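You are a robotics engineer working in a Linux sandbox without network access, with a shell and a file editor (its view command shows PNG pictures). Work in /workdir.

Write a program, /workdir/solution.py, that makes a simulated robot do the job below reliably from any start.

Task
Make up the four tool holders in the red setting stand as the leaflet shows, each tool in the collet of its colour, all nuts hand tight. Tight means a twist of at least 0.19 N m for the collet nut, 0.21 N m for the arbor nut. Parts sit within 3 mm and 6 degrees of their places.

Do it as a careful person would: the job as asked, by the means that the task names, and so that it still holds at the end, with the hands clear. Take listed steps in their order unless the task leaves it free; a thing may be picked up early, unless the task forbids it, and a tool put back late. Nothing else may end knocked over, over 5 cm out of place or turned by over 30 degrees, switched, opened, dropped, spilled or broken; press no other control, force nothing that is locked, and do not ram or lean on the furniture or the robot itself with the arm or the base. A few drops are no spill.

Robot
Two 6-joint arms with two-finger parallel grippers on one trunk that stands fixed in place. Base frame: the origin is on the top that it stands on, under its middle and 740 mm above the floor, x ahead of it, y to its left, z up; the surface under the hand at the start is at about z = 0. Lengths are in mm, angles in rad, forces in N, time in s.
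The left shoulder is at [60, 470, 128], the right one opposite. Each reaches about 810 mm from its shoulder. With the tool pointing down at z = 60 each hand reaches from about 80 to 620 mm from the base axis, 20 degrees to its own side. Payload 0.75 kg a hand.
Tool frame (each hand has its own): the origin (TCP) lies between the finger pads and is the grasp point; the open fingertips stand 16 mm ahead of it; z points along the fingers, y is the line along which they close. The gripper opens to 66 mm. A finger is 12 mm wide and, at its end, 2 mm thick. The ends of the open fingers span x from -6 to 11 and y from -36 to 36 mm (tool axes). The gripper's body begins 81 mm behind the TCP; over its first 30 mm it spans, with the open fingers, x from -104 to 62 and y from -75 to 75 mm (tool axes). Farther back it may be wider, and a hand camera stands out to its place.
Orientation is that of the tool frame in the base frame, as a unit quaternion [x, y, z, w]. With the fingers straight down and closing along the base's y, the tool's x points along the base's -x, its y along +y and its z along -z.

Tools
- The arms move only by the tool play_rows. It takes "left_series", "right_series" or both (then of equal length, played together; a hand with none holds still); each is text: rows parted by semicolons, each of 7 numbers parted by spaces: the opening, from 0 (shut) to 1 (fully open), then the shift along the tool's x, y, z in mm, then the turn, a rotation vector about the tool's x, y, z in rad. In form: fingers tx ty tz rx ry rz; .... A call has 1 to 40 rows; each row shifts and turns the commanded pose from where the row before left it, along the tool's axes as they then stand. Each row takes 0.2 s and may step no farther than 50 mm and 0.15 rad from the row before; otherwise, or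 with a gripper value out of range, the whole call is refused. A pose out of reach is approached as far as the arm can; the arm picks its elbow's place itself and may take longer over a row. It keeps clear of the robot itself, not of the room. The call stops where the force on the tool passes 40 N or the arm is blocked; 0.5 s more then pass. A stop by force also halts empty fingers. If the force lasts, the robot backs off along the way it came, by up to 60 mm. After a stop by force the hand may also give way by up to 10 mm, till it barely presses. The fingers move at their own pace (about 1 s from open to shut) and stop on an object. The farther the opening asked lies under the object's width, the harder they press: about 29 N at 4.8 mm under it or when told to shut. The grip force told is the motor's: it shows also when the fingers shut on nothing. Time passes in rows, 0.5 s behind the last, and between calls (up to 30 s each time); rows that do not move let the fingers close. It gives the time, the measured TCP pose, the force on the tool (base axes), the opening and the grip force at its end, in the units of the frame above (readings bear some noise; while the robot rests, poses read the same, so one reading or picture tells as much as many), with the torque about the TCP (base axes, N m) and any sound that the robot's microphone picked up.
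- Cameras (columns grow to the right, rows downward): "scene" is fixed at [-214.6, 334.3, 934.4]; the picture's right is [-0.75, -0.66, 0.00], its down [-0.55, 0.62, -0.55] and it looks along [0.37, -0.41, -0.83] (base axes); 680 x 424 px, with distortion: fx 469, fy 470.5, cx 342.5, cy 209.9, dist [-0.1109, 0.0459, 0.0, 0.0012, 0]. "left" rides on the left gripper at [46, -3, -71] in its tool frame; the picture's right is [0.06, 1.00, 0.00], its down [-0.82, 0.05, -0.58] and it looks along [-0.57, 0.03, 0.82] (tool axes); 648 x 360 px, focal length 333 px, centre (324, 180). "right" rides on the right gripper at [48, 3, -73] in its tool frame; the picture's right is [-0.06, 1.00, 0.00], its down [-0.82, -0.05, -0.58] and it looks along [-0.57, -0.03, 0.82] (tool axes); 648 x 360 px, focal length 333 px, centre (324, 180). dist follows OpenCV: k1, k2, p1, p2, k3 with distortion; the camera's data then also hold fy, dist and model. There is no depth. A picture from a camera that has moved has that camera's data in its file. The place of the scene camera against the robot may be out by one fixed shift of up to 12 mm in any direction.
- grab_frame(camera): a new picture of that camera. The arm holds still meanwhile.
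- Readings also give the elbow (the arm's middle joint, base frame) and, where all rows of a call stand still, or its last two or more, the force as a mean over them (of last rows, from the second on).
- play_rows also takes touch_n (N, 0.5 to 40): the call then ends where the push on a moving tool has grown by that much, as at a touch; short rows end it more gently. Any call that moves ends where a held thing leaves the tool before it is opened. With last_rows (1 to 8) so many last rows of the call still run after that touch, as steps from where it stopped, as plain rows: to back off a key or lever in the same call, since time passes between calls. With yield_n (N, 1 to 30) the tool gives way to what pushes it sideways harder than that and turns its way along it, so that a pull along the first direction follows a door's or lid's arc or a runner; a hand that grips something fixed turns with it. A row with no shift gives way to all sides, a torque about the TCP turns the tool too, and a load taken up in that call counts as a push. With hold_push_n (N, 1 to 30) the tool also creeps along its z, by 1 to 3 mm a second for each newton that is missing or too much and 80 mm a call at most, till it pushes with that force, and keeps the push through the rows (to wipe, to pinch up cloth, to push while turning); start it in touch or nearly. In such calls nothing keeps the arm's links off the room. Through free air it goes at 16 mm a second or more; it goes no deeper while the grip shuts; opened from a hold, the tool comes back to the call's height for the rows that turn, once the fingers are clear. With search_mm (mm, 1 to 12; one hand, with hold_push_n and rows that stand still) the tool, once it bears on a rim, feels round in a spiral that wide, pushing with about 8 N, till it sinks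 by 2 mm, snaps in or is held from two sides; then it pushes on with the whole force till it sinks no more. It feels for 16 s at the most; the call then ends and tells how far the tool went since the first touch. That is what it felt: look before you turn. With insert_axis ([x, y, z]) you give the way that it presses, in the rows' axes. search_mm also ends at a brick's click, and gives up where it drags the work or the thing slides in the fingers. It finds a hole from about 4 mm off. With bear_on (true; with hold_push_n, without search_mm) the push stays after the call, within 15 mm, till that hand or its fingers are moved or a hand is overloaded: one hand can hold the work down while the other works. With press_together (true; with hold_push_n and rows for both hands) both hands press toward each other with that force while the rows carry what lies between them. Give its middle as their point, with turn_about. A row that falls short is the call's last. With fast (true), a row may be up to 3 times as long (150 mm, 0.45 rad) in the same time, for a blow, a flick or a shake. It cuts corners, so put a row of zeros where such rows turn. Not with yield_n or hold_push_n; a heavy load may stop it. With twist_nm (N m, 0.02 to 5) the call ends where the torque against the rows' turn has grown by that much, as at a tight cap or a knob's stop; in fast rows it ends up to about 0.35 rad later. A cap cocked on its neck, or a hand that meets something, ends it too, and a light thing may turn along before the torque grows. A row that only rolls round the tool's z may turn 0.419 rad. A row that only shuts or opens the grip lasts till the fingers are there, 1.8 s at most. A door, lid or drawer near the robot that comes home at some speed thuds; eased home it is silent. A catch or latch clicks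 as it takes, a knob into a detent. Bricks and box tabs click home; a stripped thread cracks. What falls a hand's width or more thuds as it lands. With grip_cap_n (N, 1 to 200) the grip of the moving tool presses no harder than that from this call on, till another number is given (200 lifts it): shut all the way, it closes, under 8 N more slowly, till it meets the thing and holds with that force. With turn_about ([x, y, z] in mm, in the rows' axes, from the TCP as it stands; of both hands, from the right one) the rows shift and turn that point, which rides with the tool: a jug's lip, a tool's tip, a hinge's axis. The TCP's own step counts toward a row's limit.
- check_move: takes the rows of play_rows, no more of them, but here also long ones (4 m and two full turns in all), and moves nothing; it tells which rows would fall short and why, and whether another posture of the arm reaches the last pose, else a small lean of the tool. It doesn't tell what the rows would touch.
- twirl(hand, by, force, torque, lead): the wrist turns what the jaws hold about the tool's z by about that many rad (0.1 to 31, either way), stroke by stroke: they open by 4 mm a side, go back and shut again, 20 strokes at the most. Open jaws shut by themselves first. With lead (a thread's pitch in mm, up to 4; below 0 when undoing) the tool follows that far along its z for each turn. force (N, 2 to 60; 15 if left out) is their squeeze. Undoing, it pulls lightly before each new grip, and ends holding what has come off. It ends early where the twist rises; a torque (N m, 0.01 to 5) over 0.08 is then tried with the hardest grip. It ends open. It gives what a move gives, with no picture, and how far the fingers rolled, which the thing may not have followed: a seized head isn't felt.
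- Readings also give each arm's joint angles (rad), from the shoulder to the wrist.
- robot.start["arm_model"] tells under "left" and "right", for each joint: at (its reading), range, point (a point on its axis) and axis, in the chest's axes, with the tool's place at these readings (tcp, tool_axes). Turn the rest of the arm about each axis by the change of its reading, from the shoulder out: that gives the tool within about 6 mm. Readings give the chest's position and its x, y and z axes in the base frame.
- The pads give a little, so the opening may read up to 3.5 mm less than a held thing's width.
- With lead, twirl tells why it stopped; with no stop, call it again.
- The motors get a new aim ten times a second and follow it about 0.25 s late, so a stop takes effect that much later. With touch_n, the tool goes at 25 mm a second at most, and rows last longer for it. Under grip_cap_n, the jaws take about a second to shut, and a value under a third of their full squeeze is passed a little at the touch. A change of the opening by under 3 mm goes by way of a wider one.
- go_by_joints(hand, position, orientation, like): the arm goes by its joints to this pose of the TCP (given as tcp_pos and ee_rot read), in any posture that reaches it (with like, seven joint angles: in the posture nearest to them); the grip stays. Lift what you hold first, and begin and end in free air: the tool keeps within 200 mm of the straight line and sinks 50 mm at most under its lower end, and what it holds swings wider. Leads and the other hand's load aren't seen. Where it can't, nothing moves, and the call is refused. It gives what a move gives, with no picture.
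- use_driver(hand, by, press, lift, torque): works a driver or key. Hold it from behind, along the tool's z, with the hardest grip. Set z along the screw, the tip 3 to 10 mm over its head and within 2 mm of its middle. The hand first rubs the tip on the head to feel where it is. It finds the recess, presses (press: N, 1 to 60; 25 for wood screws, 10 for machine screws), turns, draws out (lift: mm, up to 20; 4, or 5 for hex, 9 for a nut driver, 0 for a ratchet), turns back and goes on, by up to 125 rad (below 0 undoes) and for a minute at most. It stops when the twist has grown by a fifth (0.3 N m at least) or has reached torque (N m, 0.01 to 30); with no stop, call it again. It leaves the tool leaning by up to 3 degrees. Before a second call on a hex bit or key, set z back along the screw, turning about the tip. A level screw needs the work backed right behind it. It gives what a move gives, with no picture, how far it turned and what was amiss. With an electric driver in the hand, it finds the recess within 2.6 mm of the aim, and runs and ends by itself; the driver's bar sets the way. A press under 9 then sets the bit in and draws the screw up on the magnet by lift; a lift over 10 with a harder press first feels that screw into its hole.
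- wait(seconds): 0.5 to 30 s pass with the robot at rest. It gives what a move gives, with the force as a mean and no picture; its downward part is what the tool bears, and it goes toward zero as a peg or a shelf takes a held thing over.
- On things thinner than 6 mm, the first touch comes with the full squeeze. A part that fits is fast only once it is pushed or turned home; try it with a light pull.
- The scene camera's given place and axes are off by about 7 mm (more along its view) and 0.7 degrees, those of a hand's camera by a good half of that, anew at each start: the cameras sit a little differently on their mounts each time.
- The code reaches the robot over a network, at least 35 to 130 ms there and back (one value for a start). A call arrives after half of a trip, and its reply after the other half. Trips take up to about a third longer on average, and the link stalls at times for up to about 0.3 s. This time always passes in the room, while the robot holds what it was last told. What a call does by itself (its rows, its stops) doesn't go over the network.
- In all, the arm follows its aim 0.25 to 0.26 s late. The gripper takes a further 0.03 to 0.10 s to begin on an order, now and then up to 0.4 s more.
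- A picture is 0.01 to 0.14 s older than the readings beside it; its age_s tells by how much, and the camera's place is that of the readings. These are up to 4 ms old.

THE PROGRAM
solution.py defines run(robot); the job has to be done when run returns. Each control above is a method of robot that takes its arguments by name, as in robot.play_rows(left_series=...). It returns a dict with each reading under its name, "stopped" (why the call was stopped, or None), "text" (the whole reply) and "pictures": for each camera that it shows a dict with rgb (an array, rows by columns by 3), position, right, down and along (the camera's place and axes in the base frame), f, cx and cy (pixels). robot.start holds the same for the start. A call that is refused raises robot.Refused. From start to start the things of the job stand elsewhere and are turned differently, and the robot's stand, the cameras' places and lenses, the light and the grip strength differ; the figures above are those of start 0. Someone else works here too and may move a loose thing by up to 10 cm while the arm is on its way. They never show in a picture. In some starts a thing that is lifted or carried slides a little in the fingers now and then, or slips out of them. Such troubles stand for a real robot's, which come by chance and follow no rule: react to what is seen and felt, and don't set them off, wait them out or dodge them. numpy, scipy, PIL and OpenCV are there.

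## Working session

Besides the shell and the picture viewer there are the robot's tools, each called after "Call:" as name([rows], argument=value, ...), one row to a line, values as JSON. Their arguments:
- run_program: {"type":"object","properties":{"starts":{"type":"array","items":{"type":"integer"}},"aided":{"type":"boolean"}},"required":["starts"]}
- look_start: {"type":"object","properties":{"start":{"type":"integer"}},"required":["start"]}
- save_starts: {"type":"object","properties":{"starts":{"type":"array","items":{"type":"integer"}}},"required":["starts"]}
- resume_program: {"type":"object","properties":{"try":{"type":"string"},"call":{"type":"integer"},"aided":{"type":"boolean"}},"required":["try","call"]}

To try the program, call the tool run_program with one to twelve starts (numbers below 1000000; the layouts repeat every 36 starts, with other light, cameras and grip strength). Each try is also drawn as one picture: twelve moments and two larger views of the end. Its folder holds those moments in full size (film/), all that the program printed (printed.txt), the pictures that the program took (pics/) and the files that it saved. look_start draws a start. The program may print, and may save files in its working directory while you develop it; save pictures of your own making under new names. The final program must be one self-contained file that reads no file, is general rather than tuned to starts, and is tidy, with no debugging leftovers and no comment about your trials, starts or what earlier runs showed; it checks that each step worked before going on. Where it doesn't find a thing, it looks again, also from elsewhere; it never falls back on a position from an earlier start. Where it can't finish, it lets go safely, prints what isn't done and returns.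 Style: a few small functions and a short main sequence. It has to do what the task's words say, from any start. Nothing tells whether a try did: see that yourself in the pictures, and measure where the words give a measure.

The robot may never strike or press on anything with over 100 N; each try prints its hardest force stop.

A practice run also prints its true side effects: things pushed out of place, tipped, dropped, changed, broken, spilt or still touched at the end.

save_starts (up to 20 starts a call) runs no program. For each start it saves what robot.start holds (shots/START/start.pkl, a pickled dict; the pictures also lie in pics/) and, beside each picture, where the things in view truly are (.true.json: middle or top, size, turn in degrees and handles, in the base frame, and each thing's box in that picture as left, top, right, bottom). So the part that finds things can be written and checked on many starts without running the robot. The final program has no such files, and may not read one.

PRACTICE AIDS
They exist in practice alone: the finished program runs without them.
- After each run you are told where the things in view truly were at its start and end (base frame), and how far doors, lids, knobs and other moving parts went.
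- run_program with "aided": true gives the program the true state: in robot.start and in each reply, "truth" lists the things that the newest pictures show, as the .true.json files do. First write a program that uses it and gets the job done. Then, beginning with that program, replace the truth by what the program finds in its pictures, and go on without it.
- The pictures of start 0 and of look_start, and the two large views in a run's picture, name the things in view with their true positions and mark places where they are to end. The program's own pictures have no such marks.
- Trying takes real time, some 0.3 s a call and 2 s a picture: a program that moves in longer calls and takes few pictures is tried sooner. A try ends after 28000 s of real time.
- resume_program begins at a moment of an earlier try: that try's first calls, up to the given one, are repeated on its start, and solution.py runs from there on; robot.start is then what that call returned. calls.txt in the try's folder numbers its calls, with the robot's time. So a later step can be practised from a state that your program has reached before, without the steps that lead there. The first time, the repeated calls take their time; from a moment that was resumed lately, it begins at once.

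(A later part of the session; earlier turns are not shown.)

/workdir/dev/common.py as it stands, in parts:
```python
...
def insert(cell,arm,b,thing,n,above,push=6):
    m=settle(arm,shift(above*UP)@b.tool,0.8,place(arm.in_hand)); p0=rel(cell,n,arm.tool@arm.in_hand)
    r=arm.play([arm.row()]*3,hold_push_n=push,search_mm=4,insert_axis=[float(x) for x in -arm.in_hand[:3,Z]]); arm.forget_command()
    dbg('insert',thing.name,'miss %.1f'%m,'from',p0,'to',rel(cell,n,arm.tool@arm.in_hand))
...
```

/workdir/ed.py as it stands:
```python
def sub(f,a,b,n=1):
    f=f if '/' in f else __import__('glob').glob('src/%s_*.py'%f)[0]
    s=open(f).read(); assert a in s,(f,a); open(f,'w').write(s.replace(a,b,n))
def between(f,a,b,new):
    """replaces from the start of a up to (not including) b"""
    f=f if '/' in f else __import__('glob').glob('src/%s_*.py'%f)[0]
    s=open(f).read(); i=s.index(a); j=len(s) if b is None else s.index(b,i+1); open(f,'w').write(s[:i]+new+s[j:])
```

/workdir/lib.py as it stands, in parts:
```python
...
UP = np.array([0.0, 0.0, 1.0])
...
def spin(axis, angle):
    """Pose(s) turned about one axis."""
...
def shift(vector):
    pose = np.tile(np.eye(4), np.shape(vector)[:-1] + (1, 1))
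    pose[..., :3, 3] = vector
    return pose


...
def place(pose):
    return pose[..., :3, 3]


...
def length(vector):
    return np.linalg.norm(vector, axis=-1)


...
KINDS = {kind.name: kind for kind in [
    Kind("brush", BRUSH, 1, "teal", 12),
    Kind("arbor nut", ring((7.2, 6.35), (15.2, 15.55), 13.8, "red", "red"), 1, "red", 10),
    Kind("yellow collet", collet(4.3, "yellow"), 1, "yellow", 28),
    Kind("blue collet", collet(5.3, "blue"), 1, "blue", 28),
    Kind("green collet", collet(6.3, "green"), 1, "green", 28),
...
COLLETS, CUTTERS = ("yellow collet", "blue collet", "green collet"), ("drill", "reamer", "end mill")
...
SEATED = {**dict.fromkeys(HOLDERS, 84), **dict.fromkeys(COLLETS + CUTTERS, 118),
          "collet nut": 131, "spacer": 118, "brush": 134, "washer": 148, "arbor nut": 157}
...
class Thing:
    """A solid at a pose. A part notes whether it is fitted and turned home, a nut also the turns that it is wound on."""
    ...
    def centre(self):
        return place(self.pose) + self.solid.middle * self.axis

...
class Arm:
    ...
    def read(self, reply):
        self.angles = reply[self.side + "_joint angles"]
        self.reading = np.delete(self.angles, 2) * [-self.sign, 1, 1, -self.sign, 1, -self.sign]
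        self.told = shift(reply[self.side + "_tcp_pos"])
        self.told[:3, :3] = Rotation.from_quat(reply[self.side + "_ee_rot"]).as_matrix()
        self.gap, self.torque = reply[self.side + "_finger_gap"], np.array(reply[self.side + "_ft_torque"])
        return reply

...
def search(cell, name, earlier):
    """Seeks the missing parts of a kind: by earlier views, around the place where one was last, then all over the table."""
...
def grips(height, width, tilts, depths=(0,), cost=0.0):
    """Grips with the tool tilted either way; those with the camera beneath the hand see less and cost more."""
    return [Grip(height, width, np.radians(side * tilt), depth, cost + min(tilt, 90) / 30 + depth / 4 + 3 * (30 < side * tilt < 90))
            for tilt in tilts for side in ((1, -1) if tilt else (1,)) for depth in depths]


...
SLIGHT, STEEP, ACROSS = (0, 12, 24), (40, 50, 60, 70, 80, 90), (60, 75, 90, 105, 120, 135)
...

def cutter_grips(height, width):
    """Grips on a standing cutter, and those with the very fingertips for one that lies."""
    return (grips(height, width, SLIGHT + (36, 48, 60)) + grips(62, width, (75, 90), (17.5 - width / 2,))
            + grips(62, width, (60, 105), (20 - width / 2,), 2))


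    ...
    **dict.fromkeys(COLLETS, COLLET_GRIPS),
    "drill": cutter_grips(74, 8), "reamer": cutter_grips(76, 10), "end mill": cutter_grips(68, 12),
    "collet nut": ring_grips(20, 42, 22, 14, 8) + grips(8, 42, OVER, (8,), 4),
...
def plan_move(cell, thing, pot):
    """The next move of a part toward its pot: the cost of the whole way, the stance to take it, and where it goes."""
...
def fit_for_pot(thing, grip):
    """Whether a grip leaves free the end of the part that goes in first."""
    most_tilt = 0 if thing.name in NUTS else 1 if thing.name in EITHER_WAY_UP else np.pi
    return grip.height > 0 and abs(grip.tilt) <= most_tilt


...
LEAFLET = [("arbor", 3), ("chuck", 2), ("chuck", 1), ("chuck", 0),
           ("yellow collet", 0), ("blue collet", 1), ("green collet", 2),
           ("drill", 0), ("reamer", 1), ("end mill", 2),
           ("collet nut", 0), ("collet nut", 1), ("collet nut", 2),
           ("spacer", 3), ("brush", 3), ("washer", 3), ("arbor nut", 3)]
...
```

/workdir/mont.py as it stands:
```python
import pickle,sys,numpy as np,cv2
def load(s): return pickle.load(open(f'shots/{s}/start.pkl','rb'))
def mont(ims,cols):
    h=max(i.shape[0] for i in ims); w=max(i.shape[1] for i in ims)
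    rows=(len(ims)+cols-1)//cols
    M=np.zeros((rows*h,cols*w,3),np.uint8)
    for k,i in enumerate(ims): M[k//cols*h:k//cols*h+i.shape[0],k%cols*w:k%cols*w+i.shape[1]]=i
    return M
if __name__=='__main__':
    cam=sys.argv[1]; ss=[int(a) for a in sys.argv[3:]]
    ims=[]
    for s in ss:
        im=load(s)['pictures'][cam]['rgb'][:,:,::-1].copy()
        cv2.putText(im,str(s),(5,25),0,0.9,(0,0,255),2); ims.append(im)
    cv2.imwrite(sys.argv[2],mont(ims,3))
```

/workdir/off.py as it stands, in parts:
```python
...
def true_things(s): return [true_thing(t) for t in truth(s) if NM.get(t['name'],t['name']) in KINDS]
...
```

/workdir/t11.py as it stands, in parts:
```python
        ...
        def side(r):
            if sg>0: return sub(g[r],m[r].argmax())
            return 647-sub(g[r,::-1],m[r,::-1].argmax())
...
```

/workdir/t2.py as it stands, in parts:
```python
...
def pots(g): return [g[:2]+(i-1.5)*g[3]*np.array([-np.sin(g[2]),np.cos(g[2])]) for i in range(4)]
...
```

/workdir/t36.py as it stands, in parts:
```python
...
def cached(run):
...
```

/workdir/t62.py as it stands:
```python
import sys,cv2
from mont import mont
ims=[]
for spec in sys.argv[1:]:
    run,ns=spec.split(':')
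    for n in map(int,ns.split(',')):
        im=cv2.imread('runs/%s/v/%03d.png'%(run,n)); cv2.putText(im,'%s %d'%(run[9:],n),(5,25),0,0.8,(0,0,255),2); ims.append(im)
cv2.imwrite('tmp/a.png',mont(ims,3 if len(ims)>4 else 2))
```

```bash
cd /workdir && sed -n 90,242p src/b_solids.py; cat src/d_arm.py
```

```text
    return Solid((0, -70, "steel"), (4, -70, "steel"), (5.5, -67, "steel"), (5.5, -63, "steel"), (3.5, -61, "steel"),
                 (3.5, -53, "steel"), (8, -53, "steel"), (16.1, 0, "dark"), (22.75, 0, "dark"), (22.75, 19.9, "dark"),
                 *[(r, h, "steel") for r, h in nose])


def collet(bore, colour):
    return Solid((bore, 0, "steel"), (9.3, 0, "steel"), (12.3, 21, colour), (12.5, 21, colour), (12.5, 30.8, colour),
                 (9.8, 30.8, colour), (9.5, 33.8, colour), (bore + 1.1, 33.8, colour), (bore, 32.5, colour), (bore, 21, "steel"))


BAND = 43.5, 51.3


def cutter(radius, height, colour, flutes="steel", point=0.0):
    """A cutter: its shank, a coloured band and the flutes, which may end in a point."""
    return Solid((0, 0, "steel"), (radius, 0, "steel"), (radius, BAND[0], colour), (radius, BAND[1], "steel"),
                 (radius, 53, flutes), (radius, height - point, "steel"), (0, height, "steel"))


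SOCKET_DEPTH = 16.0


def socket(radius):
    """The wood around a hole in the board, made for a cutter of some radius."""
    return ring((radius + 0.7,) * 2, (20, 20), SOCKET_DEPTH, "any", "any")


POT = Solid((8, 13, "red"), (26.66, 13, "red"), (26.66, 83.4, "red"), (26.06, 84, "red"), (17.08, 84, "red"))
POT_PITCH = 85.0
CHUCK = holder((16, 19.9), (16, 43.5), (15.55, 55.5), (13.55, 55.5), (9.7, 34.2), (0, 34.2))
ARBOR = holder((17.9, 19.9), (17.9, 34.2), (8, 34.2), (8, 71.6), (5.8, 71.6), (5.8, 83.3), (0, 83.3))
COLLET_NUT = Solid((16, 0, "dark"), (21.25, 0, "dark"), (21.25, 16, "dark"), (19.6, 17.7, "dark"), (19.15, 21.6, "dark"),
                   (11, 21.6, "dark"), (11, 16.3, "dark"), (16, 16.3, "dark"))
BRUSH = Solid((9.05, 0, "steel"), (15.5, 0, "teal"), (27.3, 0.5, "any"), (27.4, 12.5, "teal"), (15.5, 14.2, "steel"), (9.1, 14.2, "steel"))
RACK_POT = Solid((8, 10, "any"), (26.5, 10, "any"), (26.5, 80, "white"), (17.3, 80, "any"))
RACK_PITCH = 90.0


class Kind:
    """A kind of part. Its mark is the material that it is sought by; the mark's middle lies at some height of its axis."""

    def __init__(self, name, solid, count, mark, mark_height):
        self.name, self.solid, self.count, self.mark, self.mark_height = name, solid, count, mark, mark_height
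        self.edge_points, self.tangents, self.face_points, self.signs = map(np.float32, zip(*map(self.aspect, span(0.02, 3.12, 0.2))))

    def aspect(self, lean, count=40):
        """The part as seen at an angle to its axis: edge points, their tangents, and points on (+) and off (-) its mark."""
        eye = np.array([300 * np.sin(lean), 0, 300 * np.cos(lean) + self.mark_height])
        points, tangents, _ = self.solid.edges(eye, 3.0)
        seen = self.solid.cast(eye, unit(points - eye))[0] > length(points - eye) - 1.5
        edges = spread(np.c_[points, tangents][seen], count)
        faces = np.vstack([self.solid.skin, self.solid.skin * [1.3, 1.3, 1]])
        reach, stretch = self.solid.cast(eye, unit(faces - eye))
        seen = reach > length(faces - eye) - 1
        marked = np.isfinite(reach) & (self.solid.material[stretch] == NAMES.index(self.mark))
        on = faces[seen & marked] if np.any(seen & marked) else self.mark_height * UP[None]
        faces = np.vstack([spread(on, 12), spread(faces[seen & ~marked], 12)])
        return edges[:, :3] - self.mark_height * UP, edges[:, 3:], faces - self.mark_height * UP, np.repeat([1 / 12, -1 / 12], 12)


KINDS = {kind.name: kind for kind in [
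    Kind("brush", BRUSH, 1, "teal", 12),
    Kind("arbor nut", ring((7.2, 6.35), (15.2, 15.55), 13.8, "red", "red"), 1, "red", 10),
    Kind("yellow collet", collet(4.3, "yellow"), 1, "yellow", 28),
    Kind("blue collet", collet(5.3, "blue"), 1, "blue", 28),
    Kind("green collet", collet(6.3, "green"), 1, "green", 28),
    Kind("collet nut", COLLET_NUT, 3, "dark", 14),
    Kind("washer", ring((8.6, 8.3), (17.7, 17.9), 9, "steel", "white"), 1, "white", 8),
    Kind("spacer", ring((8.7, 9.1), (15.05, 14.6), 15.9, "brass", "steel"), 1, "brass", 10),
    Kind("reamer", cutter(5, 100, "blue"), 1, "blue", 47),
    Kind("end mill", cutter(6, 83, "green"), 1, "green", 47),
    Kind("drill", cutter(4, 95, "yellow", "brass", 2.5), 1, "yellow", 47),
    Kind("arbor", ARBOR, 1, "dark", 10),
    Kind("chuck", CHUCK, 3, "dark", 10),
]}
HOLDERS, NUTS = ("chuck", "arbor"), ("collet nut", "arbor nut")
EITHER_WAY_UP = ("spacer", "brush", "washer", "arbor nut")
COLLETS, CUTTERS = ("yellow collet", "blue collet", "green collet"), ("drill", "reamer", "end mill")

# Heights of the parts' origins over the table: when fitted, and when the fingers let go of them or begin to screw.
SEATED = {**dict.fromkeys(HOLDERS, 84), **dict.fromkeys(COLLETS + CUTTERS, 118),
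          "collet nut": 131, "spacer": 118, "brush": 134, "washer": 148, "arbor nut": 157}
LET_GO = {**SEATED, **dict.fromkeys(HOLDERS, 99), **dict.fromkeys(COLLETS, 125), "collet nut": 137, "arbor nut": 165}
KEY_HEIGHT = 7.0
WEIGHTS = {"chuck": 5.5, "arbor": 6.0, "collet nut": 1.2}


class Thing:
    """A solid at a pose. A part notes whether it is fitted and turned home, a nut also the turns that it is wound on."""

    def __init__(self, name, solid, pose):
        self.name, self.solid, self.pose = name, solid, pose
        self.fitted = self.turned = False
        self.wound = 0.0

    @property
    def centre(self):
        return place(self.pose) + self.solid.middle * self.axis

    @property
    def axis(self):
        return self.pose[:3, Z]

    def at(self, pose):
        return Thing(self.name, self.solid, pose)

    def skin(self):
        return carried(self.pose, self.solid.skin)

    def top(self):
        return self.skin()[:, Z].max()

    def underside(self):
        return self.skin()[:, Z].min()

    @property
    def mark(self):
        return place(self.pose) + KINDS[self.name].mark_height * self.axis

    @property
    def foot(self):
        """The point of the axis that enters first."""
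        return place(self.pose) + self.solid.bottom * self.axis


def overlap(thing, others):
    """Whether a thing takes up room that another one has."""
    for other in others:
        if length(other.centre - thing.centre) < thing.solid.bound + other.solid.bound:
            between = inverse(other.pose) @ thing.pose
            inside = other.solid.holds(carried(between, thing.solid.skin)), thing.solid.holds(carried(inverse(between), other.solid.skin))
            alike = other.solid is thing.solid or other.name in HOLDERS and thing.name in HOLDERS
            if max(map(np.mean, inside)) > 0.08 or alike and length(other.centre - thing.centre) < max(15, 1.2 * thing.solid.radius):
                return True
    return False


def first_hits(things, eye, rays):
    """For each ray: distance, number of the thing (-1 for none), stretch and material of the first surface."""
    reach = np.full(len(rays), np.inf)
    which, stretch, material = np.full(len(rays), -1), np.full(len(rays), -1), np.zeros(len(rays), int)
    for number, thing in enumerate(things):
        offset = thing.centre - eye
        near = np.flatnonzero(offset @ offset - np.maximum(rays @ offset, 0) ** 2 < thing.solid.bound ** 2)
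        if len(near):
            turn = thing.pose[:3, :3]
            distance, hit = thing.solid.cast((eye - place(thing.pose)) @ turn, rays[near] @ turn)
            nearer = distance < reach[near]
            near, hit = near[nearer], hit[nearer]
            reach[near], which[near], stretch[near], material[near] = distance[nearer], number, hit, thing.solid.material[hit]
    return reach, which, stretch, material


# ---------------------------------------------------------------- arms

UPPER_ARM, FOREARM, HAND = np.array([59.55, 0, 300.0]), 300.0, 199.9
ELBOW_SET = np.arctan2(UPPER_ARM[X], UPPER_ARM[Z])
# The joints stay in these ranges, clear of their stops, a straight elbow and a straight wrist.
JOINT_LOW = np.array([-2.2, -1.6, 0.42, -2.9, 0.2, -2.95])
JOINT_HIGH = np.array([2.2, 1.17, 2.9, 2.9, 2.14, 2.95])
# By friction each joint trails its command by so much, and by a share of its sag on top.
FRICTION, LOAD_FRICTION = np.array([0.004, 0.002, 0.007, 0.002, 0.002, 0.004]), np.array([0, 0.62, 0.15, 0, 0, 0])
STIFFNESS = np.array([43.0, 265.0, 227.0, 40.0, 37.0, 20.0])   # N m for each rad
OPEN = 66.0


def link_poses(joints):
    """Poses of the forearm and of the tool in the shoulder's frame."""
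    q = np.moveaxis(joints, -1, 0)
    forearm = spin(Z, q[0]) @ spin(Y, q[1]) @ shift(UPPER_ARM) @ spin(Y, q[2])
    return forearm, forearm @ shift(FOREARM * UP) @ spin(Z, q[3]) @ spin(Y, q[4]) @ spin(Z, q[5]) @ shift(HAND * UP)


def joints_for(tool):
    """Joints for tool poses in the shoulder's frame; NaN where the wrist is out of reach."""
    wrist = place(tool) - HAND * tool[..., :3, Z]
    out, upper = length(wrist[..., :2]), length(UPPER_ARM)
    cosine = (length(wrist) ** 2 - upper ** 2 - FOREARM ** 2) / (2 * upper * FOREARM)
    bend = np.arccos(np.where((np.abs(cosine) < 1) & (out > 90), cosine, np.nan))
    waist = np.arctan2(wrist[..., Y], wrist[..., X])
    lean = np.arctan2(out, wrist[..., Z]) - np.arctan2(FOREARM * np.sin(bend), upper + FOREARM * np.cos(bend))
    m = spin(Y, -lean - bend) @ spin(Z, -waist) @ tool
    return np.stack([waist, lean - ELBOW_SET, bend + ELBOW_SET, np.arctan2(m[..., 1, 2], m[..., 0, 2]),
                     np.arccos(np.clip(m[..., 2, 2], -1, 1)), np.arctan2(m[..., 2, 1], -m[..., 2, 0])], -1)


def sag(joints):
    """How far gravity pulls the joints beyond their commands."""
    q = np.moveaxis(joints, -1, 0)
    upper, fore = np.sin(q[1] + ELBOW_SET), np.sin(q[1] + q[2])
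    pitch = np.cos(q[1] + q[2]) * np.cos(q[3]) * np.sin(q[4]) + fore * np.cos(q[4])
    return np.stack([0 * fore, 0.010 * upper + 0.009 * fore + 0.003 * pitch, 0.012 * fore + 0.004 * pitch,
                     0 * fore, 0.006 * pitch, 0 * fore], -1)


def sag_by_load(joints, middle):
    """How far each newton of a load at a point of the tool's frame pulls the joints."""
    nudged = joints[..., None, :] + 0.001 * np.eye(7, 6)
    height = carried(link_poses(nudged)[1], middle[None])[..., 0, Z]
    return (height[..., 6:] - height[..., :6]) / STIFFNESS


def straight(start, end, step=12.0):
    """Poses from one to another along a line, the first left out."""
    twist = to_twist(inverse(start) @ end)
    count = int(max(length(twist[3:]) / step, length(twist[:3]) / 0.148)) + 1
    return start @ from_twist(np.linspace(0, 1, count + 1)[1:, None] * twist)


class Arm:
    """One arm with its gripper and camera. Poses and joints are the true ones, as far as the calibration knows them."""

    def __init__(self, robot, side):
        self.robot, self.side = robot, side
        self.sign = 1 if side == "left" else -1
        self.built_shoulder = np.add(robot.start["arm_model"][side]["point"][1], robot.start["chest position"])
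        self.read(robot.start)
        picture = robot.start["pictures"][side]
        camera = shift(picture["position"])
        camera[:3, :3] = Rotation.from_matrix(np.transpose([picture["right"], picture["down"], picture["along"]])).as_matrix()
        self.built_mount = inverse(self.told) @ camera
        self.lens = Lens(picture)
        self.set_errors(np.zeros(15))
        self.opening = OPEN
        self.held, self.in_hand, self.grip = None, None, None
        self.mishaps = np.zeros((0, 6))
        self.forget_command()

    def set_errors(self, errors):
        """Takes the joints' offsets (6), the twist of the camera on its mount (6) and the shoulder's shift (3)."""
        self.errors, self.offsets = errors, errors[:6]
        self.mount = self.built_mount @ from_twist(errors[6:12])
        self.base = shift(self.built_shoulder + errors[12:])

    def read(self, reply):
        self.angles = reply[self.side + "_joint angles"]
        self.reading = np.delete(self.angles, 2) * [-self.sign, 1, 1, -self.sign, 1, -self.sign]
        self.told = shift(reply[self.side + "_tcp_pos"])
        self.told[:3, :3] = Rotation.from_quat(reply[self.side + "_ee_rot"]).as_matrix()
        self.gap, self.torque = reply[self.side + "_finger_gap"], np.array(reply[self.side + "_ft_torque"])
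        return reply

    def sag(self, joints):
        if self.held is None:
            return sag(joints)
        return sag(joints) + WEIGHTS.get(self.held.name, 0.5) * sag_by_load(joints, self.held.at(self.in_hand).centre)

    def friction(self, joints):
        return FRICTION + LOAD_FRICTION * np.abs(self.sag(joints))

    def take(self, thing, in_hand):
        """Notes what the hand holds from now on, if anything."""
        before = self.sag(self.reading)
        self.held, self.in_hand = thing, in_hand
        self.bias = self.bias + before - self.sag(self.reading)

    def forget_command(self):
        """After a stop or a push the robot's command is about the one that holds the arm where it is."""
        self.command_known, self.bias = False, -self.sag(self.reading)
        self.command = self.reading + self.bias

    def renew_command(self):
        """Gives the robot a known command that holds the arm where it is. This needs free air around the hand."""
        command = self.reading - self.sag(self.reading)
        goal = self.told @ inverse(link_poses(self.reading)[1]) @ link_poses(command)[1]
        with suppress(self.robot.Refused):
            self.read(self.robot.go_by_joints(hand=self.side, position=place(goal).tolist(), like=list(self.angles),
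                                              orientation=Rotation.from_matrix(goal[:3, :3]).as_quat().tolist()))
            self.command, self.command_known, self.bias = command, True, -self.sag(self.reading)

    def holds(self):
        """Whether the fingers are shut on something as wide as their grip expects."""
        return self.opening == 0 and self.grip.width - 5.5 < self.gap < self.grip.width + 3

    @property
    def load(self):
        """The held part, where it is now."""
        return self.held.at(self.tool @ self.in_hand)

    @property
    def joints(self):
        return self.reading + self.offsets

    @property
    def tool(self):
        return self.tool_at(self.joints)

    def tool_at(self, joints):
        return self.base @ link_poses(joints)[1]

    def solve(self, tool, margin=0.0):
        """Joints for tool poses; NaN where they cannot be reached with a margin."""
        joints = joints_for(inverse(self.base) @ tool)
        reading = joints - self.offsets
        return np.where(((reading > JOINT_LOW + margin) & (reading < JOINT_HIGH - margin)).all(-1)[..., None], joints, np.nan)

    def row(self, step=np.zeros(6)):
        return " ".join(f"{value:.5f}" for value in (self.opening / OPEN, *step[3:], *step[:3]))

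    def rows(self, poses):
        return [self.row(step) for step in to_twist(inverse(poses[:-1]) @ poses[1:])]

    def commanded_poses(self, commands):
        """Poses that lead through commanded joints in steps that are small enough for a row."""
        poses = [link_poses(self.command)[1]]
        for pose in link_poses(commands)[1]:
            poses.extend(straight(poses[-1], pose, 49.0))
        return np.array(poses)

    def allowed(self, poses):
        """Whether the robot finds the way through commanded poses in reach and clear of its own body."""
        rows = self.rows(poses[np.unique(np.linspace(0, len(poses) - 1, 41).astype(int))])
        try:
            return "every row is in reach" in self.robot.check_move(**{self.side + "_series": ";".join(rows)})["text"]
        except self.robot.Refused:
            return False

    def play(self, rows, **options):
        """Plays rows and tells whether they were stopped or fell short."""
        for first in range(0, len(rows), 40):
            try:
                reply = self.read(self.robot.play_rows(**{self.side + "_series": ";".join(rows[first:first + 40])}, **options))
            except self.robot.Refused as refusal:
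                self.forget_command()
                raise Trouble("a move of the %s arm was refused" % self.side) from refusal
            if reply["stopped"] or "out of reach" in reply["text"]:
                self.forget_command()
                return True
        if "hold_push_n" in options:
            self.forget_command()
        return False

    def commands_for(self, path):
        """Commands that take the arm through joints, leading each joint by its friction."""
        path = np.vstack([self.joints, path]) - self.offsets
        leads = [np.clip((self.command - self.reading - self.bias) / self.friction(self.reading), -1, 1)]
        for step in np.diff(path, axis=0):
            leads.append(np.where(np.abs(step) > 0.001, np.sign(step), leads[-1]))
        return (path + self.bias + self.sag(self.reading) - self.sag(path) + leads * self.friction(path))[1:], leads[-1]

    def follow(self, path, free=True):
        """Moves through joints and tells whether it got there. In free air the joints' pull is learned anew."""
        start, (commands, lead) = self.reading, self.commands_for(path)
        poses = self.commanded_poses(commands)
        if not self.allowed(poses) or self.play(self.rows(poses)):
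            self.mishaps = np.vstack([self.mishaps, path[-1]])
            return False
        self.command = commands[-1]
        if np.abs(self.command - self.reading).max() > 0.25:
            self.forget_command()
            return False
        self.bias = self.bias + self.sag(start) - self.sag(self.reading)
        lag, friction = self.command - self.reading, self.friction(self.reading)
        if free:
            moved = ((self.reading - start) * lead > 0.002) | (np.abs(self.reading - start) > 0.03)
            self.bias = np.clip(np.where(moved, (self.bias + lag - lead * friction) / 2, self.bias), lag - friction, lag + friction)
        return True

    def shunned(self, joints):
        """A cost for postures near those at which something went wrong."""
        return 8 * np.exp(-(length(joints[:, None] - self.mishaps) / 0.3) ** 2).sum(1)

    def look(self):
        picture = self.robot.grab_frame(camera=self.side)["pictures"][self.side]
        return View(self, np.ascontiguousarray(picture["rgb"]), self.reading, self.gap)

    def roll(self, angle, step=0.4, **options):
        """Turns the tool about its own axis. Tells whether it was stopped."""
        count = int(abs(angle) / step) + 1
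        self.command = self.command + angle * np.eye(6)[5]
        return self.play([self.row(np.r_[0, 0, angle / count, 0, 0, 0])] * count, **options)

    def play_to(self, command):
        poses, self.command = self.commanded_poses(command[None]), command
        self.play(self.rows(poses))

    def press_on(self, step):
        """Moves the command on by a short step of the tool, so that the joints keep the lead they have."""
        self.play_to(self.command + np.nan_to_num(self.solve(shift(step) @ self.tool) - self.joints))

    def set_opening(self, opening):
        self.opening = float(np.clip(opening, 0, OPEN))
        self.play([self.row()])

    def release(self, opening):
        """Opens the fingers, once the arm neither presses nor pulls."""
        self.play_to(self.reading + self.bias)
        self.set_opening(opening)
```

```bash
cd /workdir && ls runs/037_start112 runs/037_start112/film; python t62.py 037_start112:108,110,273,274 && ls -la tmp/a.png
```

```text
runs/037_start112:
cal.pkl
calls.txt
ck_survey.pkl
film
film.png
held.txt
log.txt
mov.pkl
pics
printed.txt
solution.py
v

runs/037_start112/film:
00_0s.png
01_53s.png
02_106s.png
03_201s.png
04_320s.png
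05_445s.png
06_683s.png
07_893s.png
08_1101s.png
09_1361s.png
10_1592s.png
11_1952s.png
-rw-r--r-- 1 agent agent 1196831 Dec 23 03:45 tmp/a.png
```

View /workdir/tmp/a.png

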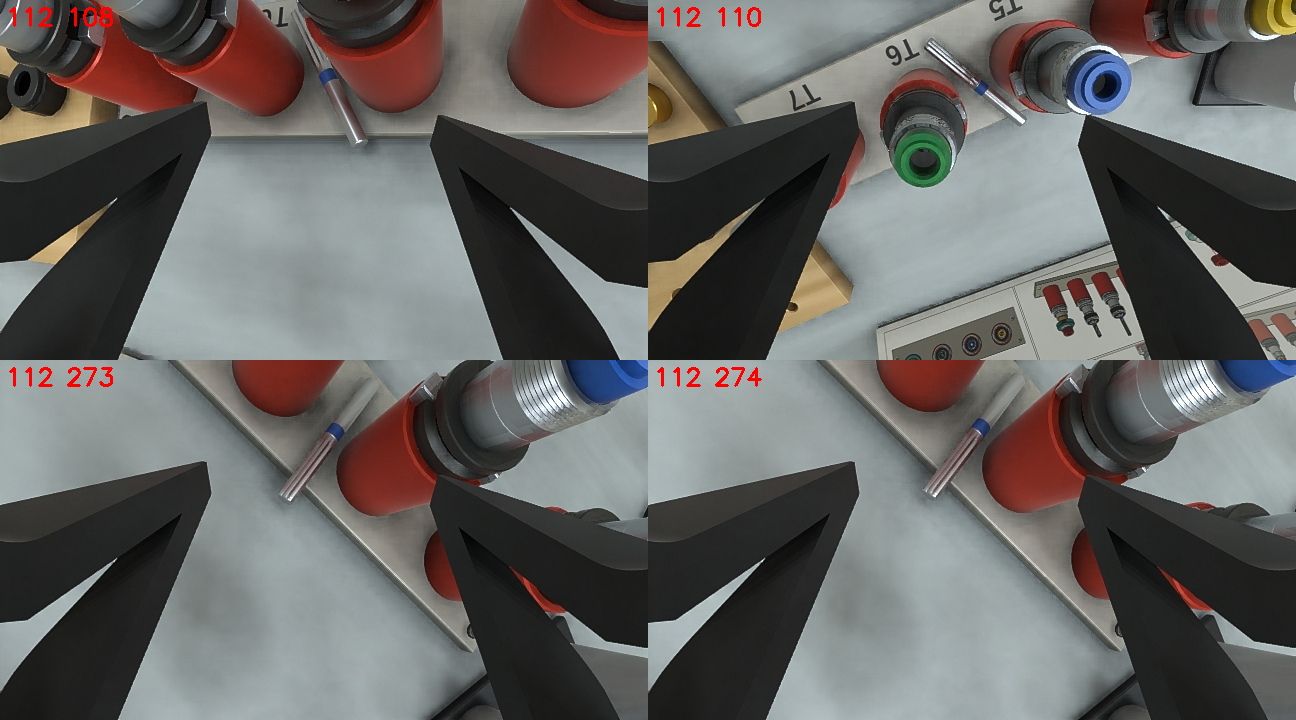

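```bash
cd /workdir && cat > t130.py <<'EOF'
import glob,re,sys
for f in sorted(glob.glob('runs/0[23]*_start*/log.txt')):
    run=f.split('/')[1]
    if run<'026': continue
    L=open(f).read().split('\n')
    for i,l in enumerate(L):
        m=re.search(r'gripped (drill|reamer|end mill) (\w+) h (\d+) tilt (-?\d+)',l)
        if m and (m[3]=='62' or int(m[4])>36):
            to=next((x for x in L[i::-1] if 'PLAN' in x),'')
            to=re.search(r'to \[([^\]]*)\]',to)[1].split()[2]
            out=[]
            for x in L[i+1:i+120]:
                if 'PLAN' in x or 'DONE' in x or 'SEARCH' in x:
                    out.append(re.search('PLAN|DONE|SEARCH',x)[0]); break
                if ' peck ' in x: out.append('p')
                if 'not in' in x: out.append('N')
                if 'target share' in x: out.append('t'+x.split('target share ')[1][:4])
                if 'TROUBLE' in x: out.append('T:'+x.split('TROUBLE')[1][:30])
            print(run,m[1],m[2],m[3],m[4],'toz',to,' '.join(out))
EOF
python t130.py; cat t121.py
```

```text
026_start18 drill right 62 -90 toz 118. t0.28 DONE
026_start18 reamer right 62 -105 toz 5. PLAN
026_start18 reamer right 62 -90 toz 118. t0.46 N t0.52 PLAN
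026_start9 reamer right 62 90 toz 118. t0.00 DONE
027_start21 end mill right 62 -90 toz 118. T: the fingers missed the end mi SEARCH
027_start22 drill right 62 -75 toz 118. T: the fingers missed the drill PLAN
027_start22 drill right 62 -75 toz 118. T: the fingers missed the drill PLAN
027_start22 drill right 62 -75 toz 118. T: the fingers missed the drill PLAN
027_start22 drill right 62 -75 toz 118. T: the fingers missed the drill PLAN
027_start22 drill right 62 -75 toz 118. T: the fingers missed the drill PLAN
027_start22 drill right 62 -90 toz 118. t0.46 DONE
027_start24 drill right 62 90 toz 118. T: the fingers missed the drill SEARCH
027_start24 drill right 62 90 toz 118. t0.00 DONE
028_start21 end mill right 62 105 toz 6. T: the right arm was stopped on  SEARCH
028_start21 end mill right 62 -105 toz 6. PLAN
028_start21 end mill right 62 -75 toz 118. t0.44 DONE
029_start31 drill left 62 -75 toz 118. t0.45 SEARCH
029_start31 drill left 62 90 toz 118. t0.00 T: the left hand was stopped SEARCH
030_start61 drill left 62 90 toz 118. t0.00 p p DONE
034_start84 end mill right 62 -105 toz 6. PLAN
034_start84 end mill right 62 -90 toz 118. t0.60 p DONE
034_start87 reamer left 62 -60 toz 118. T: the fingers missed the reamer SEARCH
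034_start87 reamer right 62 75 toz 118. t0.00 p SEARCH
035_start92 drill left 62 -60 toz 118. t0.58 p DONE
035_start93 reamer left 62 -75 toz 118. t0.43 p DONE
036_start103 drill left 62 -75 toz 118. t0.22 p DONE
037_start112 reamer left 62 60 toz 118. t0.00 p p p p p SEARCH
from t36 import *
runs=[r for r in sorted(os.listdir('runs')) if r[:3] in ('031','032','033','034')][int(sys.argv[1])::2]
seen=set()
for run in runs:
    s=int(run.split('start')[1])%36
    if s in seen: continue
    seen.add(s)
    cell,sv,views=cached(run); T=true_things(s); out=[]
    for k,name in enumerate(CUTTERS):
        done=[Thing(n,KINDS[n].solid,cell.pots[p].pose@shift(SEATED[n]*UP)) for n,p in LEAFLET[:7+k]]
        for d in done: d.fitted=True
        rest=[t for t in T if t.name in [n for n,p in LEAFLET[7+k:]]]
        t=[t for t in rest if t.name==name]
        if not t: continue
        t=t[0]; cell.things=done+rest; res=[]
        for lib.SLIDE in (0,12):
            c,take,wh=plan_move(cell,t,cell.pots[k]); direct=length(place(wh.pose)[:2]-cell.pots[k].centre[:2])<5
            res.append('%.1f/%s%s'%(c,take and '%s%.0f'%(take.arm.side[0],np.degrees(take.grip.tilt)),'' if direct else '*'))
        out.append('%-26s'%' -> '.join(res))
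    print(s,*out,flush=True)
```

```bash
cd /workdir && cat > tmp/e96.py <<'EOF'
import sys; sys.path.insert(0,'.')
from ed import *
sub('i','''def cutter_grips(height, width):
    """Grips on a standing cutter, and those with the very fingertips for one that lies."""
    return (grips(height, width, SLIGHT + (36, 48, 60)) + grips(62, width, (75, 90), (17.5 - width / 2,))
            + grips(62, width, (60, 105), (20 - width / 2,), 2))
''','''def cutter_grips(height, width, top):
    """Grips on a standing cutter, and those with the very fingertips for one that lies: near its middle or at an end."""
    tips = (20 - width / 2, 22.5 - width / 2)
    return (grips(height, width, SLIGHT + (36, 48, 60)) + grips(62, width, (75, 90), (17.5 - width / 2,))
            + grips(62, width, (60, 105), tips[:1], 2) + grips(top - 12, width, (45, 60), tips, 5) + grips(12, width, (120, 135), tips, 5))
''')
sub('i','"drill": cutter_grips(74, 8), "reamer": cutter_grips(76, 10), "end mill": cutter_grips(68, 12),','"drill": cutter_grips(74, 8, 95), "reamer": cutter_grips(76, 10, 100), "end mill": cutter_grips(68, 12, 83),')
sub('i','''    """Whether a grip leaves free the end of the part that goes in first."""
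''','''    """Whether a grip leaves free the end of the part that goes in first. A cutter's end must be near and in sight as well."""
    if thing.name in CUTTERS:
        return 50 < grip.height < 80 and grip.tilt < 0.7
''')
EOF
cp lib.py tmp/lib_old.py; cat src/[a-z]_*.py > tmp/lib_old.py; python tmp/e96.py; cat src/[a-z]_*.py > lib.py
cat > t131.py <<'EOF'
from t36 import *
runs=[r for r in sorted(os.listdir('runs')) if r[:3] in ('037',)][int(sys.argv[1])::2]
rng=np.random.default_rng(int(sys.argv[1]))
for run in runs:
    s=int(run.split('start')[1])%36
    cell,sv,views=cached(run); T=true_things(s)
    for trial in range(4):
        k=rng.integers(3); name=CUTTERS[k]
        done=[Thing(n,KINDS[n].solid,cell.pots[p].pose@shift(SEATED[n]*UP)) for n,p in LEAFLET[:7+k]]
        for d in done: d.fitted=True
        rest=[t for t in T if t.name in [n for n,p in LEAFLET[8+k:]]]
        so=KINDS[name].solid
        gap=rng.integers(3); yaw=rng.uniform(-0.4,0.4); off=rng.uniform(-15,15); flip=rng.integers(2)
        pose=cell.stand@shift([0,(gap-1)*85,12+so.radius])@spin(Z,yaw+np.pi*flip)@spin(Y,np.pi/2)@shift((off-so.middle)*UP)
        t=Thing(name,so,pose); cell.things=done+rest+[t]; t0=time.time()
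        c,take,wh=plan_move(cell,t,cell.pots[k]); direct=length(place(wh.pose)[:2]-cell.pots[k].centre[:2])<5
        print(s,name,'gap',gap,'yaw %.2f off %.0f flip %d'%(yaw,off,flip),'cost %.1f'%c,take and '%s h%.0f t%.0f d%.1f take %.1f'%(take.arm.side[0],take.grip.height,np.degrees(take.grip.tilt),take.grip.in_hand[2,3]+take.grip.height*take.grip.in_hand[2,2],take.cost),'direct' if direct else place(wh.pose),'%.0fs'%(time.time()-t0),flush=True)
EOF
(timeout 400 python t131.py 0 > tmp/o0.txt 2>&1 & timeout 400 python t131.py 1 > tmp/o1.txt 2>&1; wait); cat tmp/o0.txt tmp/o1.txt; grep -n "slabs" src/*.py
```

```text
1 end mill gap 1 yaw -0.18 off -14 flip 0 cost 44.0 r h12 t-120 d16.5 take 15.9 [  90.66 -169.34    6.  ] 5s
1 drill gap 0 yaw 0.33 off 3 flip 1 cost 51.8 r h83 t-60 d18.5 take 23.0 [ 153.59 -106.41    4.  ] 5s
1 end mill gap 2 yaw 0.03 off 13 flip 0 cost 33.4 l h71 t-45 d16.5 take 21.9 direct 4s
1 end mill gap 2 yaw 0.29 off -14 flip 0 cost 44.0 r h12 t-120 d16.5 take 16.0 [  90.66 -169.34    6.  ] 5s
3 end mill gap 2 yaw -0.26 off 11 flip 0 cost 30.2 l h71 t-45 d16.5 take 19.2 direct 4s
3 reamer gap 0 yaw -0.06 off -14 flip 0 cost 44.4 l h12 t-120 d17.5 take 16.2 [160.  80.   5.] 4s
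3 drill gap 0 yaw 0.14 off 4 flip 0 cost 42.1 l h83 t-45 d18.5 take 14.0 [193.59  96.41   4.  ] 4s
3 reamer gap 2 yaw 0.40 off 14 flip 0 cost 39.8 l h88 t-45 d17.5 take 12.3 [160.  80.   5.] 3s
5 reamer gap 2 yaw 0.12 off 6 flip 1 cost 45.8 l h12 t-120 d17.5 take 17.1 [ 84.64 165.36   5.  ] 4s
5 reamer gap 2 yaw 0.18 off 1 flip 0 cost 43.6 l h88 t-45 d17.5 take 15.8 [155.36  94.64   5.  ] 3s
5 reamer gap 0 yaw -0.01 off 12 flip 0 cost 43.1 l h88 t-60 d17.5 take 15.0 [155.36  94.64   5.  ] 3s
5 end mill gap 1 yaw 0.06 off -5 flip 0 cost 34.0 l h71 t-60 d16.5 take 22.5 direct 4s
7 end mill gap 1 yaw -0.13 off -3 flip 0 cost 35.5 l h71 t-60 d16.5 take 24.0 direct 5s
7 end mill gap 0 yaw 0.10 off -12 flip 0 cost 54.4 l h71 t45 d16.5 take 23.9 [370.  -41.5   6. ] 4s
7 reamer gap 2 yaw 0.23 off -8 flip 1 cost 43.8 l h12 t120 d15.0 take 14.6 [370.  50.   5.] 3s
7 end mill gap 0 yaw -0.13 off -10 flip 0 cost 65.1 r h71 t45 d14.0 take 23.3 [149.34 -30.66   6.  ] 5s
9 end mill gap 1 yaw 0.24 off -8 flip 1 cost 43.4 l h12 t-120 d14.0 take 16.0 [ 90.66 169.34   6.  ] 3s
9 drill gap 1 yaw -0.24 off -12 flip 0 cost 46.0 l h12 t-120 d18.5 take 16.5 [ 86.41 173.59   4.  ] 3s
9 reamer gap 1 yaw -0.16 off 5 flip 1 cost 45.8 l h12 t-120 d17.5 take 17.0 [ 84.64 175.36   5.  ] 3s
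9 drill gap 2 yaw -0.11 off -12 flip 1 cost 42.5 l h12 t-120 d16.0 take 13.6 [ 86.41 173.59   4.  ] 3s
2 reamer gap 1 yaw 0.36 off -11 flip 1 cost 42.6 l h12 t120 d15.0 take 14.4 [124.64 165.36   5.  ] 3s
2 end mill gap 0 yaw -0.06 off 10 flip 0 cost 29.4 r h71 t-45 d16.5 take 18.4 direct 3s
2 drill gap 1 yaw 0.04 off -14 flip 1 cost 43.0 l h12 t-120 d16.0 take 14.7 [160.   82.5   4. ] 3s
2 end mill gap 2 yaw -0.14 off 9 flip 1 cost 34.1 l h71 t-60 d16.5 take 22.5 direct 3s
4 drill gap 0 yaw -0.04 off -11 flip 0 cost 46.0 l h12 t-120 d18.5 take 16.5 [ 86.41 173.59   4.  ] 4s
4 reamer gap 2 yaw -0.19 off 8 flip 0 cost 40.1 l h88 t-45 d17.5 take 12.7 [155.36 104.64   5.  ] 3s
4 drill gap 0 yaw -0.01 off 14 flip 1 cost 47.5 l h62 t60 d16.0 take 19.8 [153.59 106.41   4.  ] 4s
4 end mill gap 0 yaw 0.03 off -7 flip 1 cost 35.5 l h71 t-60 d16.5 take 24.0 direct 3s
6 end mill gap 0 yaw 0.38 off 0 flip 0 cost 56.3 r h71 t60 d16.5 take 25.9 [ 149.34 -100.66    6.  ] 6s
6 drill gap 1 yaw 0.22 off 3 flip 1 cost 52.1 l h12 t-120 d18.5 take 19.9 [ 86.41 103.59   4.  ] 4s
6 end mill gap 2 yaw -0.37 off 1 flip 1 cost 55.6 l h71 t45 d16.5 take 23.1 [350.  -41.5   6. ] 4s
6 reamer gap 1 yaw 0.11 off 11 flip 0 cost 43.0 l h88 t-45 d17.5 take 12.8 [350. -50.   5.] 4s
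8 drill gap 1 yaw -0.19 off 10 flip 1 cost 48.3 r h83 t-60 d18.5 take 19.5 [193.59 -96.41   4.  ] 4s
8 reamer gap 2 yaw 0.20 off -11 flip 1 cost 42.4 l h12 t120 d15.0 take 14.6 [160. -80.   5.] 4s
8 reamer gap 2 yaw 0.15 off 9 flip 1 cost 47.3 l h12 t-120 d17.5 take 18.6 [160. -80.   5.] 3s
8 drill gap 1 yaw -0.25 off -13 flip 1 cost 42.4 r h12 t-120 d16.0 take 13.7 [160.  -82.5   4. ] 4s
10 drill gap 2 yaw 0.29 off 11 flip 0 cost 41.7 l h83 t-45 d18.5 take 13.0 [193.59  96.41   4.  ] 5s
10 reamer gap 1 yaw -0.39 off 4 flip 0 cost 48.8 l h12 t-135 d15.0 take 21.2 [160.  80.   5.] 4s
10 drill gap 2 yaw 0.27 off -7 flip 0 cost 45.3 l h12 t-120 d18.5 take 16.4 [160.   82.5   4. ] 3s
10 drill gap 2 yaw 0.24 off 14 flip 1 cost 44.6 l h83 t-60 d18.5 take 16.3 [160.   82.5   4. ] 3s
src/f_cell.py:15:        self.rack_pots, self.sockets, self.slabs, self.things = [], [], [], []
src/f_cell.py:75:        points = [TRUNK, *shoulders, *self.slabs] + ([self.unseen()] if cautious else [])
src/h_parts.py:230:    cell.slabs = [leaflet_top(*leaflet), slab(cell.board, -BOARD_SIZE / 2, BOARD_SIZE / 2, BOARD_TOP), slab(cell.stand, (-54, -180), (39, 180), POT.bottom)]
src/h_parts.py:234:        cell.slabs.append(slab(rack, (-81, -81), (81, 81), RACK_POT.bottom))
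```

```bash
cd /workdir && grep -n "BOARD_TOP\|support(\|on_board" src/*.py && sed -n 150,294p src/h_parts.py
```

```text
src/f_cell.py:47:    def on_board(self, points):
src/f_cell.py:52:    def support(self, point):
src/f_cell.py:53:        return BOARD_TOP * self.on_board(point[None])[0]
src/g_find.py:3:BOARD_TOP = 24.0
src/g_find.py:5:TOOL_HOLES = np.array([[108.0, y, BOARD_TOP - SOCKET_DEPTH] for y in (-72, 0, 72)])
src/g_find.py:75:    wood, weight = consensus(views, (view.mask("wood") for view in views), BOARD_TOP)
src/h_parts.py:57:        supported = (cell.on_board(level) == (support == BOARD_TOP)) & (heights.top(level) > support - 5)
src/h_parts.py:79:    supports = (0, BOARD_TOP, POT.bottom, POT.top)[:2 if slopes is LAID_OUT else 3 if near is None else 4]
src/h_parts.py:230:    cell.slabs = [leaflet_top(*leaflet), slab(cell.board, -BOARD_SIZE / 2, BOARD_SIZE / 2, BOARD_TOP), slab(cell.stand, (-54, -180), (39, 180), POT.bottom)]
src/i_plan.py:67:        self.heights = cell.heights([thing, *self.column], floor=1 + cell.support(there.centre))
src/i_plan.py:227:    support, offset = cell.support(thing.centre), thing.centre[:2] - TABLE_MIDDLE
src/j_work.py:13:    lowest = stacked * SEATED[seen.name] if in_hole else cell.support(seen.centre)
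    if abs(thing.axis[Z]) < 0.95:
        thing, windows = nudged(views, thing, others), FINE_WINDOWS
    thing = moved_onto(views, thing, others, doubt, windows)
    each = [evidence(view, moved_onto([view], thing, others, doubt_of(0.03, 1.5), (4, 2)) if len(views) > 1 else thing, others) for view in views]
    return thing, gmean(each or [0.01]) * min(1.0, colour_fit(views, thing, others) / 0.7)


def resting_doubt(thing):
    """How far off a first guess at a resting thing may be."""
    if abs(thing.axis[Z]) > 0.995:
        return doubt_of(0.05 if thing.name in CUTTERS else 0.01, [4, 4, 1])
    return doubt_of([0.1, 0.1, 0.01], [3, 4, 4])


def best_views(views, heights, thing, count=3):
    worth = np.array([view_worth(view, heights, thing.centre[None])[0] for view in views])
    return [views[k] for k in np.argsort(-worth)[:count] if worth[k] > 0]


def polished(views, thing, others):
    """The best fit of a thing, from starts that slope a little differently."""
    about = unit(np.cross(UP, thing.axis))
    starts = [thing.at(from_twist(np.r_[slope * about, thing.mark]) @ shift(-thing.mark) @ thing.pose) for slope in span(-0.24, 0.24, 0.12)]
    return max((fitted(views, start, others, resting_doubt(start), FAR_WINDOWS) for start in starts), key=lambda entry: entry[1])


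def candidates(cell, views, kind, slopes, near=None):
    """What may be parts of a kind in the views, apart from the known things: pairs of thing and match."""
    heights, taken, found = cell.heights(), cell.around(), []
    for pose in guesses(cell, views, kind, heights, slopes, near):
        thing = Thing(kind.name, kind.solid, pose)
        if not overlap(thing, taken):
            own = best_views(views, heights, thing)
            thing, match = fitted(own, thing, taken, resting_doubt(thing), FAR_WINDOWS)
            found.append((thing, match * (0.75 if near is not None and len(own) < len(views) else 1)))
            taken += [thing] if match > CERTAIN and near is None else []
        if len(found) > (9 if kind.name in HOLDERS or near is not None else kind.count + 2):
            break
    found.sort(key=lambda entry: -entry[1])
    if near is not None:
        found += [polished(views, thing, taken) for thing, match in found[:3] if ABSENT < match < CERTAIN]
    return sorted(found, key=lambda entry: -entry[1])


def recognise(cell, views, names, slopes, near=None):
    """Adds the missing parts of these kinds that the views show to the known things."""
    found = [entry for name in names if cell.missing(name) for entry in candidates(cell, views, KINDS[name], slopes, near)]
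    for thing, match in sorted(found, key=lambda entry: -entry[1]):
        if match > FOUND + 0.03 * min(cell.tries_at(thing), 3) and cell.missing(thing.name) and not overlap(thing, cell.around()):
            cell.things.append(thing)
            dbg("found", thing.name, "%.2f" % match, thing.centre, thing.axis)


def survey(cell, views):
    """Looks over the table and notes the fixtures and the parts on it."""
    heights = cell.heights()
    worth = (heights.top(TABLE_POINTS) < TABLE_POINTS[:, Z]).astype(float)
    for view in views:
        view.update()
        worth[well_seen(view.arm, (view.reading + view.arm.offsets)[None], TABLE_POINTS)[0] & ~heights.hides(view.eye, TABLE_POINTS)] *= 0.15
    for arm in cell.arms[::-1]:
        views += sweep(cell, arm, TABLE_POINTS, worth, 14)
    for arm in cell.arms:
        leaflet = find_leaflet(views)
        dbg("leaflet", leaflet and leaflet[1])
        if leaflet is not None and np.ptp(leaflet[1]) > LEAFLET_WIDTH + 35:
            sheet = leaflet_top(*leaflet, 100, 20)
            views += sweep(cell, arm, sheet, np.ones(len(sheet)), 0.04 * len(sheet))
    note_fixtures(cell, views)
    recognise(cell, views, KINDS, LAID_OUT)
    for hole in cell.sockets:
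        if cell.column(hole.centre) == [hole]:
            with suppress(Trouble):
                recognise(cell, [look_at(cell, cell.arms, Thing("drill", KINDS["drill"].solid, hole.pose), 0.7)], CUTTERS, LAID_OUT)


def note_fixtures(cell, views):
    leaflet, cell.board, rack = find_leaflet(views), find_board(views), find_rack(views)
    if leaflet is None or cell.board is None:
        raise Trouble("the leaflet or the board is not to be seen")
    cell.slabs = [leaflet_top(*leaflet), slab(cell.board, -BOARD_SIZE / 2, BOARD_SIZE / 2, BOARD_TOP), slab(cell.stand, (-54, -180), (39, 180), POT.bottom)]
    dbg("leaflet", leaflet[1], "views", len(views))
    cell.sockets = [Thing("socket", socket(6), cell.board @ shift(point)) for point in TOOL_HOLES]
    if rack is not None:
        cell.slabs.append(slab(rack, (-81, -81), (81, 81), RACK_POT.bottom))
        cell.rack_pots = [Thing("rack", RACK_POT, rack @ shift(point * RACK_PITCH)) for point in grid([-0.5, 0.5], [-0.5, 0.5], [0])]
    cell.surveyed = True


def forget_gone(cell, views):
    """Forgets the loose parts that near views should show but do not. Cutters show too faintly for that."""
    for thing in cell.loose(set(KINDS) - set(CUTTERS)):
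        near = [view for view in views if length(view.eye - thing.centre) < 330]
        near = best_views(near, cell.heights([thing]), thing) if near else []
        if near and fitted(near, thing, cell.around([thing]), resting_doubt(thing), NEAR_WINDOWS)[1] < ABSENT:
            dbg("gone", thing.name, thing.centre)
            cell.forget(thing, thing.centre)


def look_closely(cell, thing):
    """Seeks a missing part from two sides where it is expected."""
    with suppress(Trouble):
        close = [look_at(cell, cell.arms, thing, 0.8)]
        close.append(look_at(cell, cell.arms, thing, 1.0, close))
        forget_gone(cell, close)
        recognise(cell, close, HOLDERS if thing.name in HOLDERS else [thing.name], ANY_WAY, thing.mark)


def follow_up(cell, views, name, least, tried):
    """Takes a closer look at what resembles a missing part in the views, unless it was tried before."""
    forget_gone(cell, views[-3:])
    for thing, match in candidates(cell, views, KINDS[name], FALLEN)[:4]:
        if cell.missing(name) and match >= least and all(length((thing.mark - point)[:2]) > 30 for point in tried):
            dbg("follow up", name, "%.2f" % match, thing.mark)
            tried.append(thing.mark)
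            look_closely(cell, thing)


def search(cell, name, earlier):
    """Seeks the missing parts of a kind: by earlier views, around the place where one was last, then all over the table."""
    tried, last = [], cell.last_seen.get(name, place(cell.stand if name in HOLDERS + COLLETS else cell.board))
    if earlier:
        follow_up(cell, earlier, name, ABSENT, tried)
    for radius in (130, 280, 1500):
        points, views = TABLE_POINTS[length((TABLE_POINTS - last)[:, :2]) < radius], []
        worth = (cell.heights().top(points) < points[:, Z] + 30).astype(float)
        for arm in sorted(cell.arms, key=lambda arm: length(place(arm.base) - last)):
            for view in sweep(cell, arm, points, worth, 0.08 * len(points) ** 0.7, 400) if cell.missing(name) else ():
                views.append(view)
                follow_up(cell, [view], name, 2 * ABSENT, tried)
                if not cell.missing(name):
                    return
        if views and cell.missing(name):
            follow_up(cell, views, name, ABSENT / 2, tried)


def seek_missing(cell, needed=None, earlier=()):
    """Searches once for each kind of part that is missing, and up to five times for the one that is needed now."""
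    for name in list(KINDS) * 2:
        while cell.missing(name) and cell.searches[name] < (5 if name == needed and not cell.loose([name]) else 1):
            cell.searches[name] += 1
            dbg("SEARCH", name)
            search(cell, name, earlier)
```

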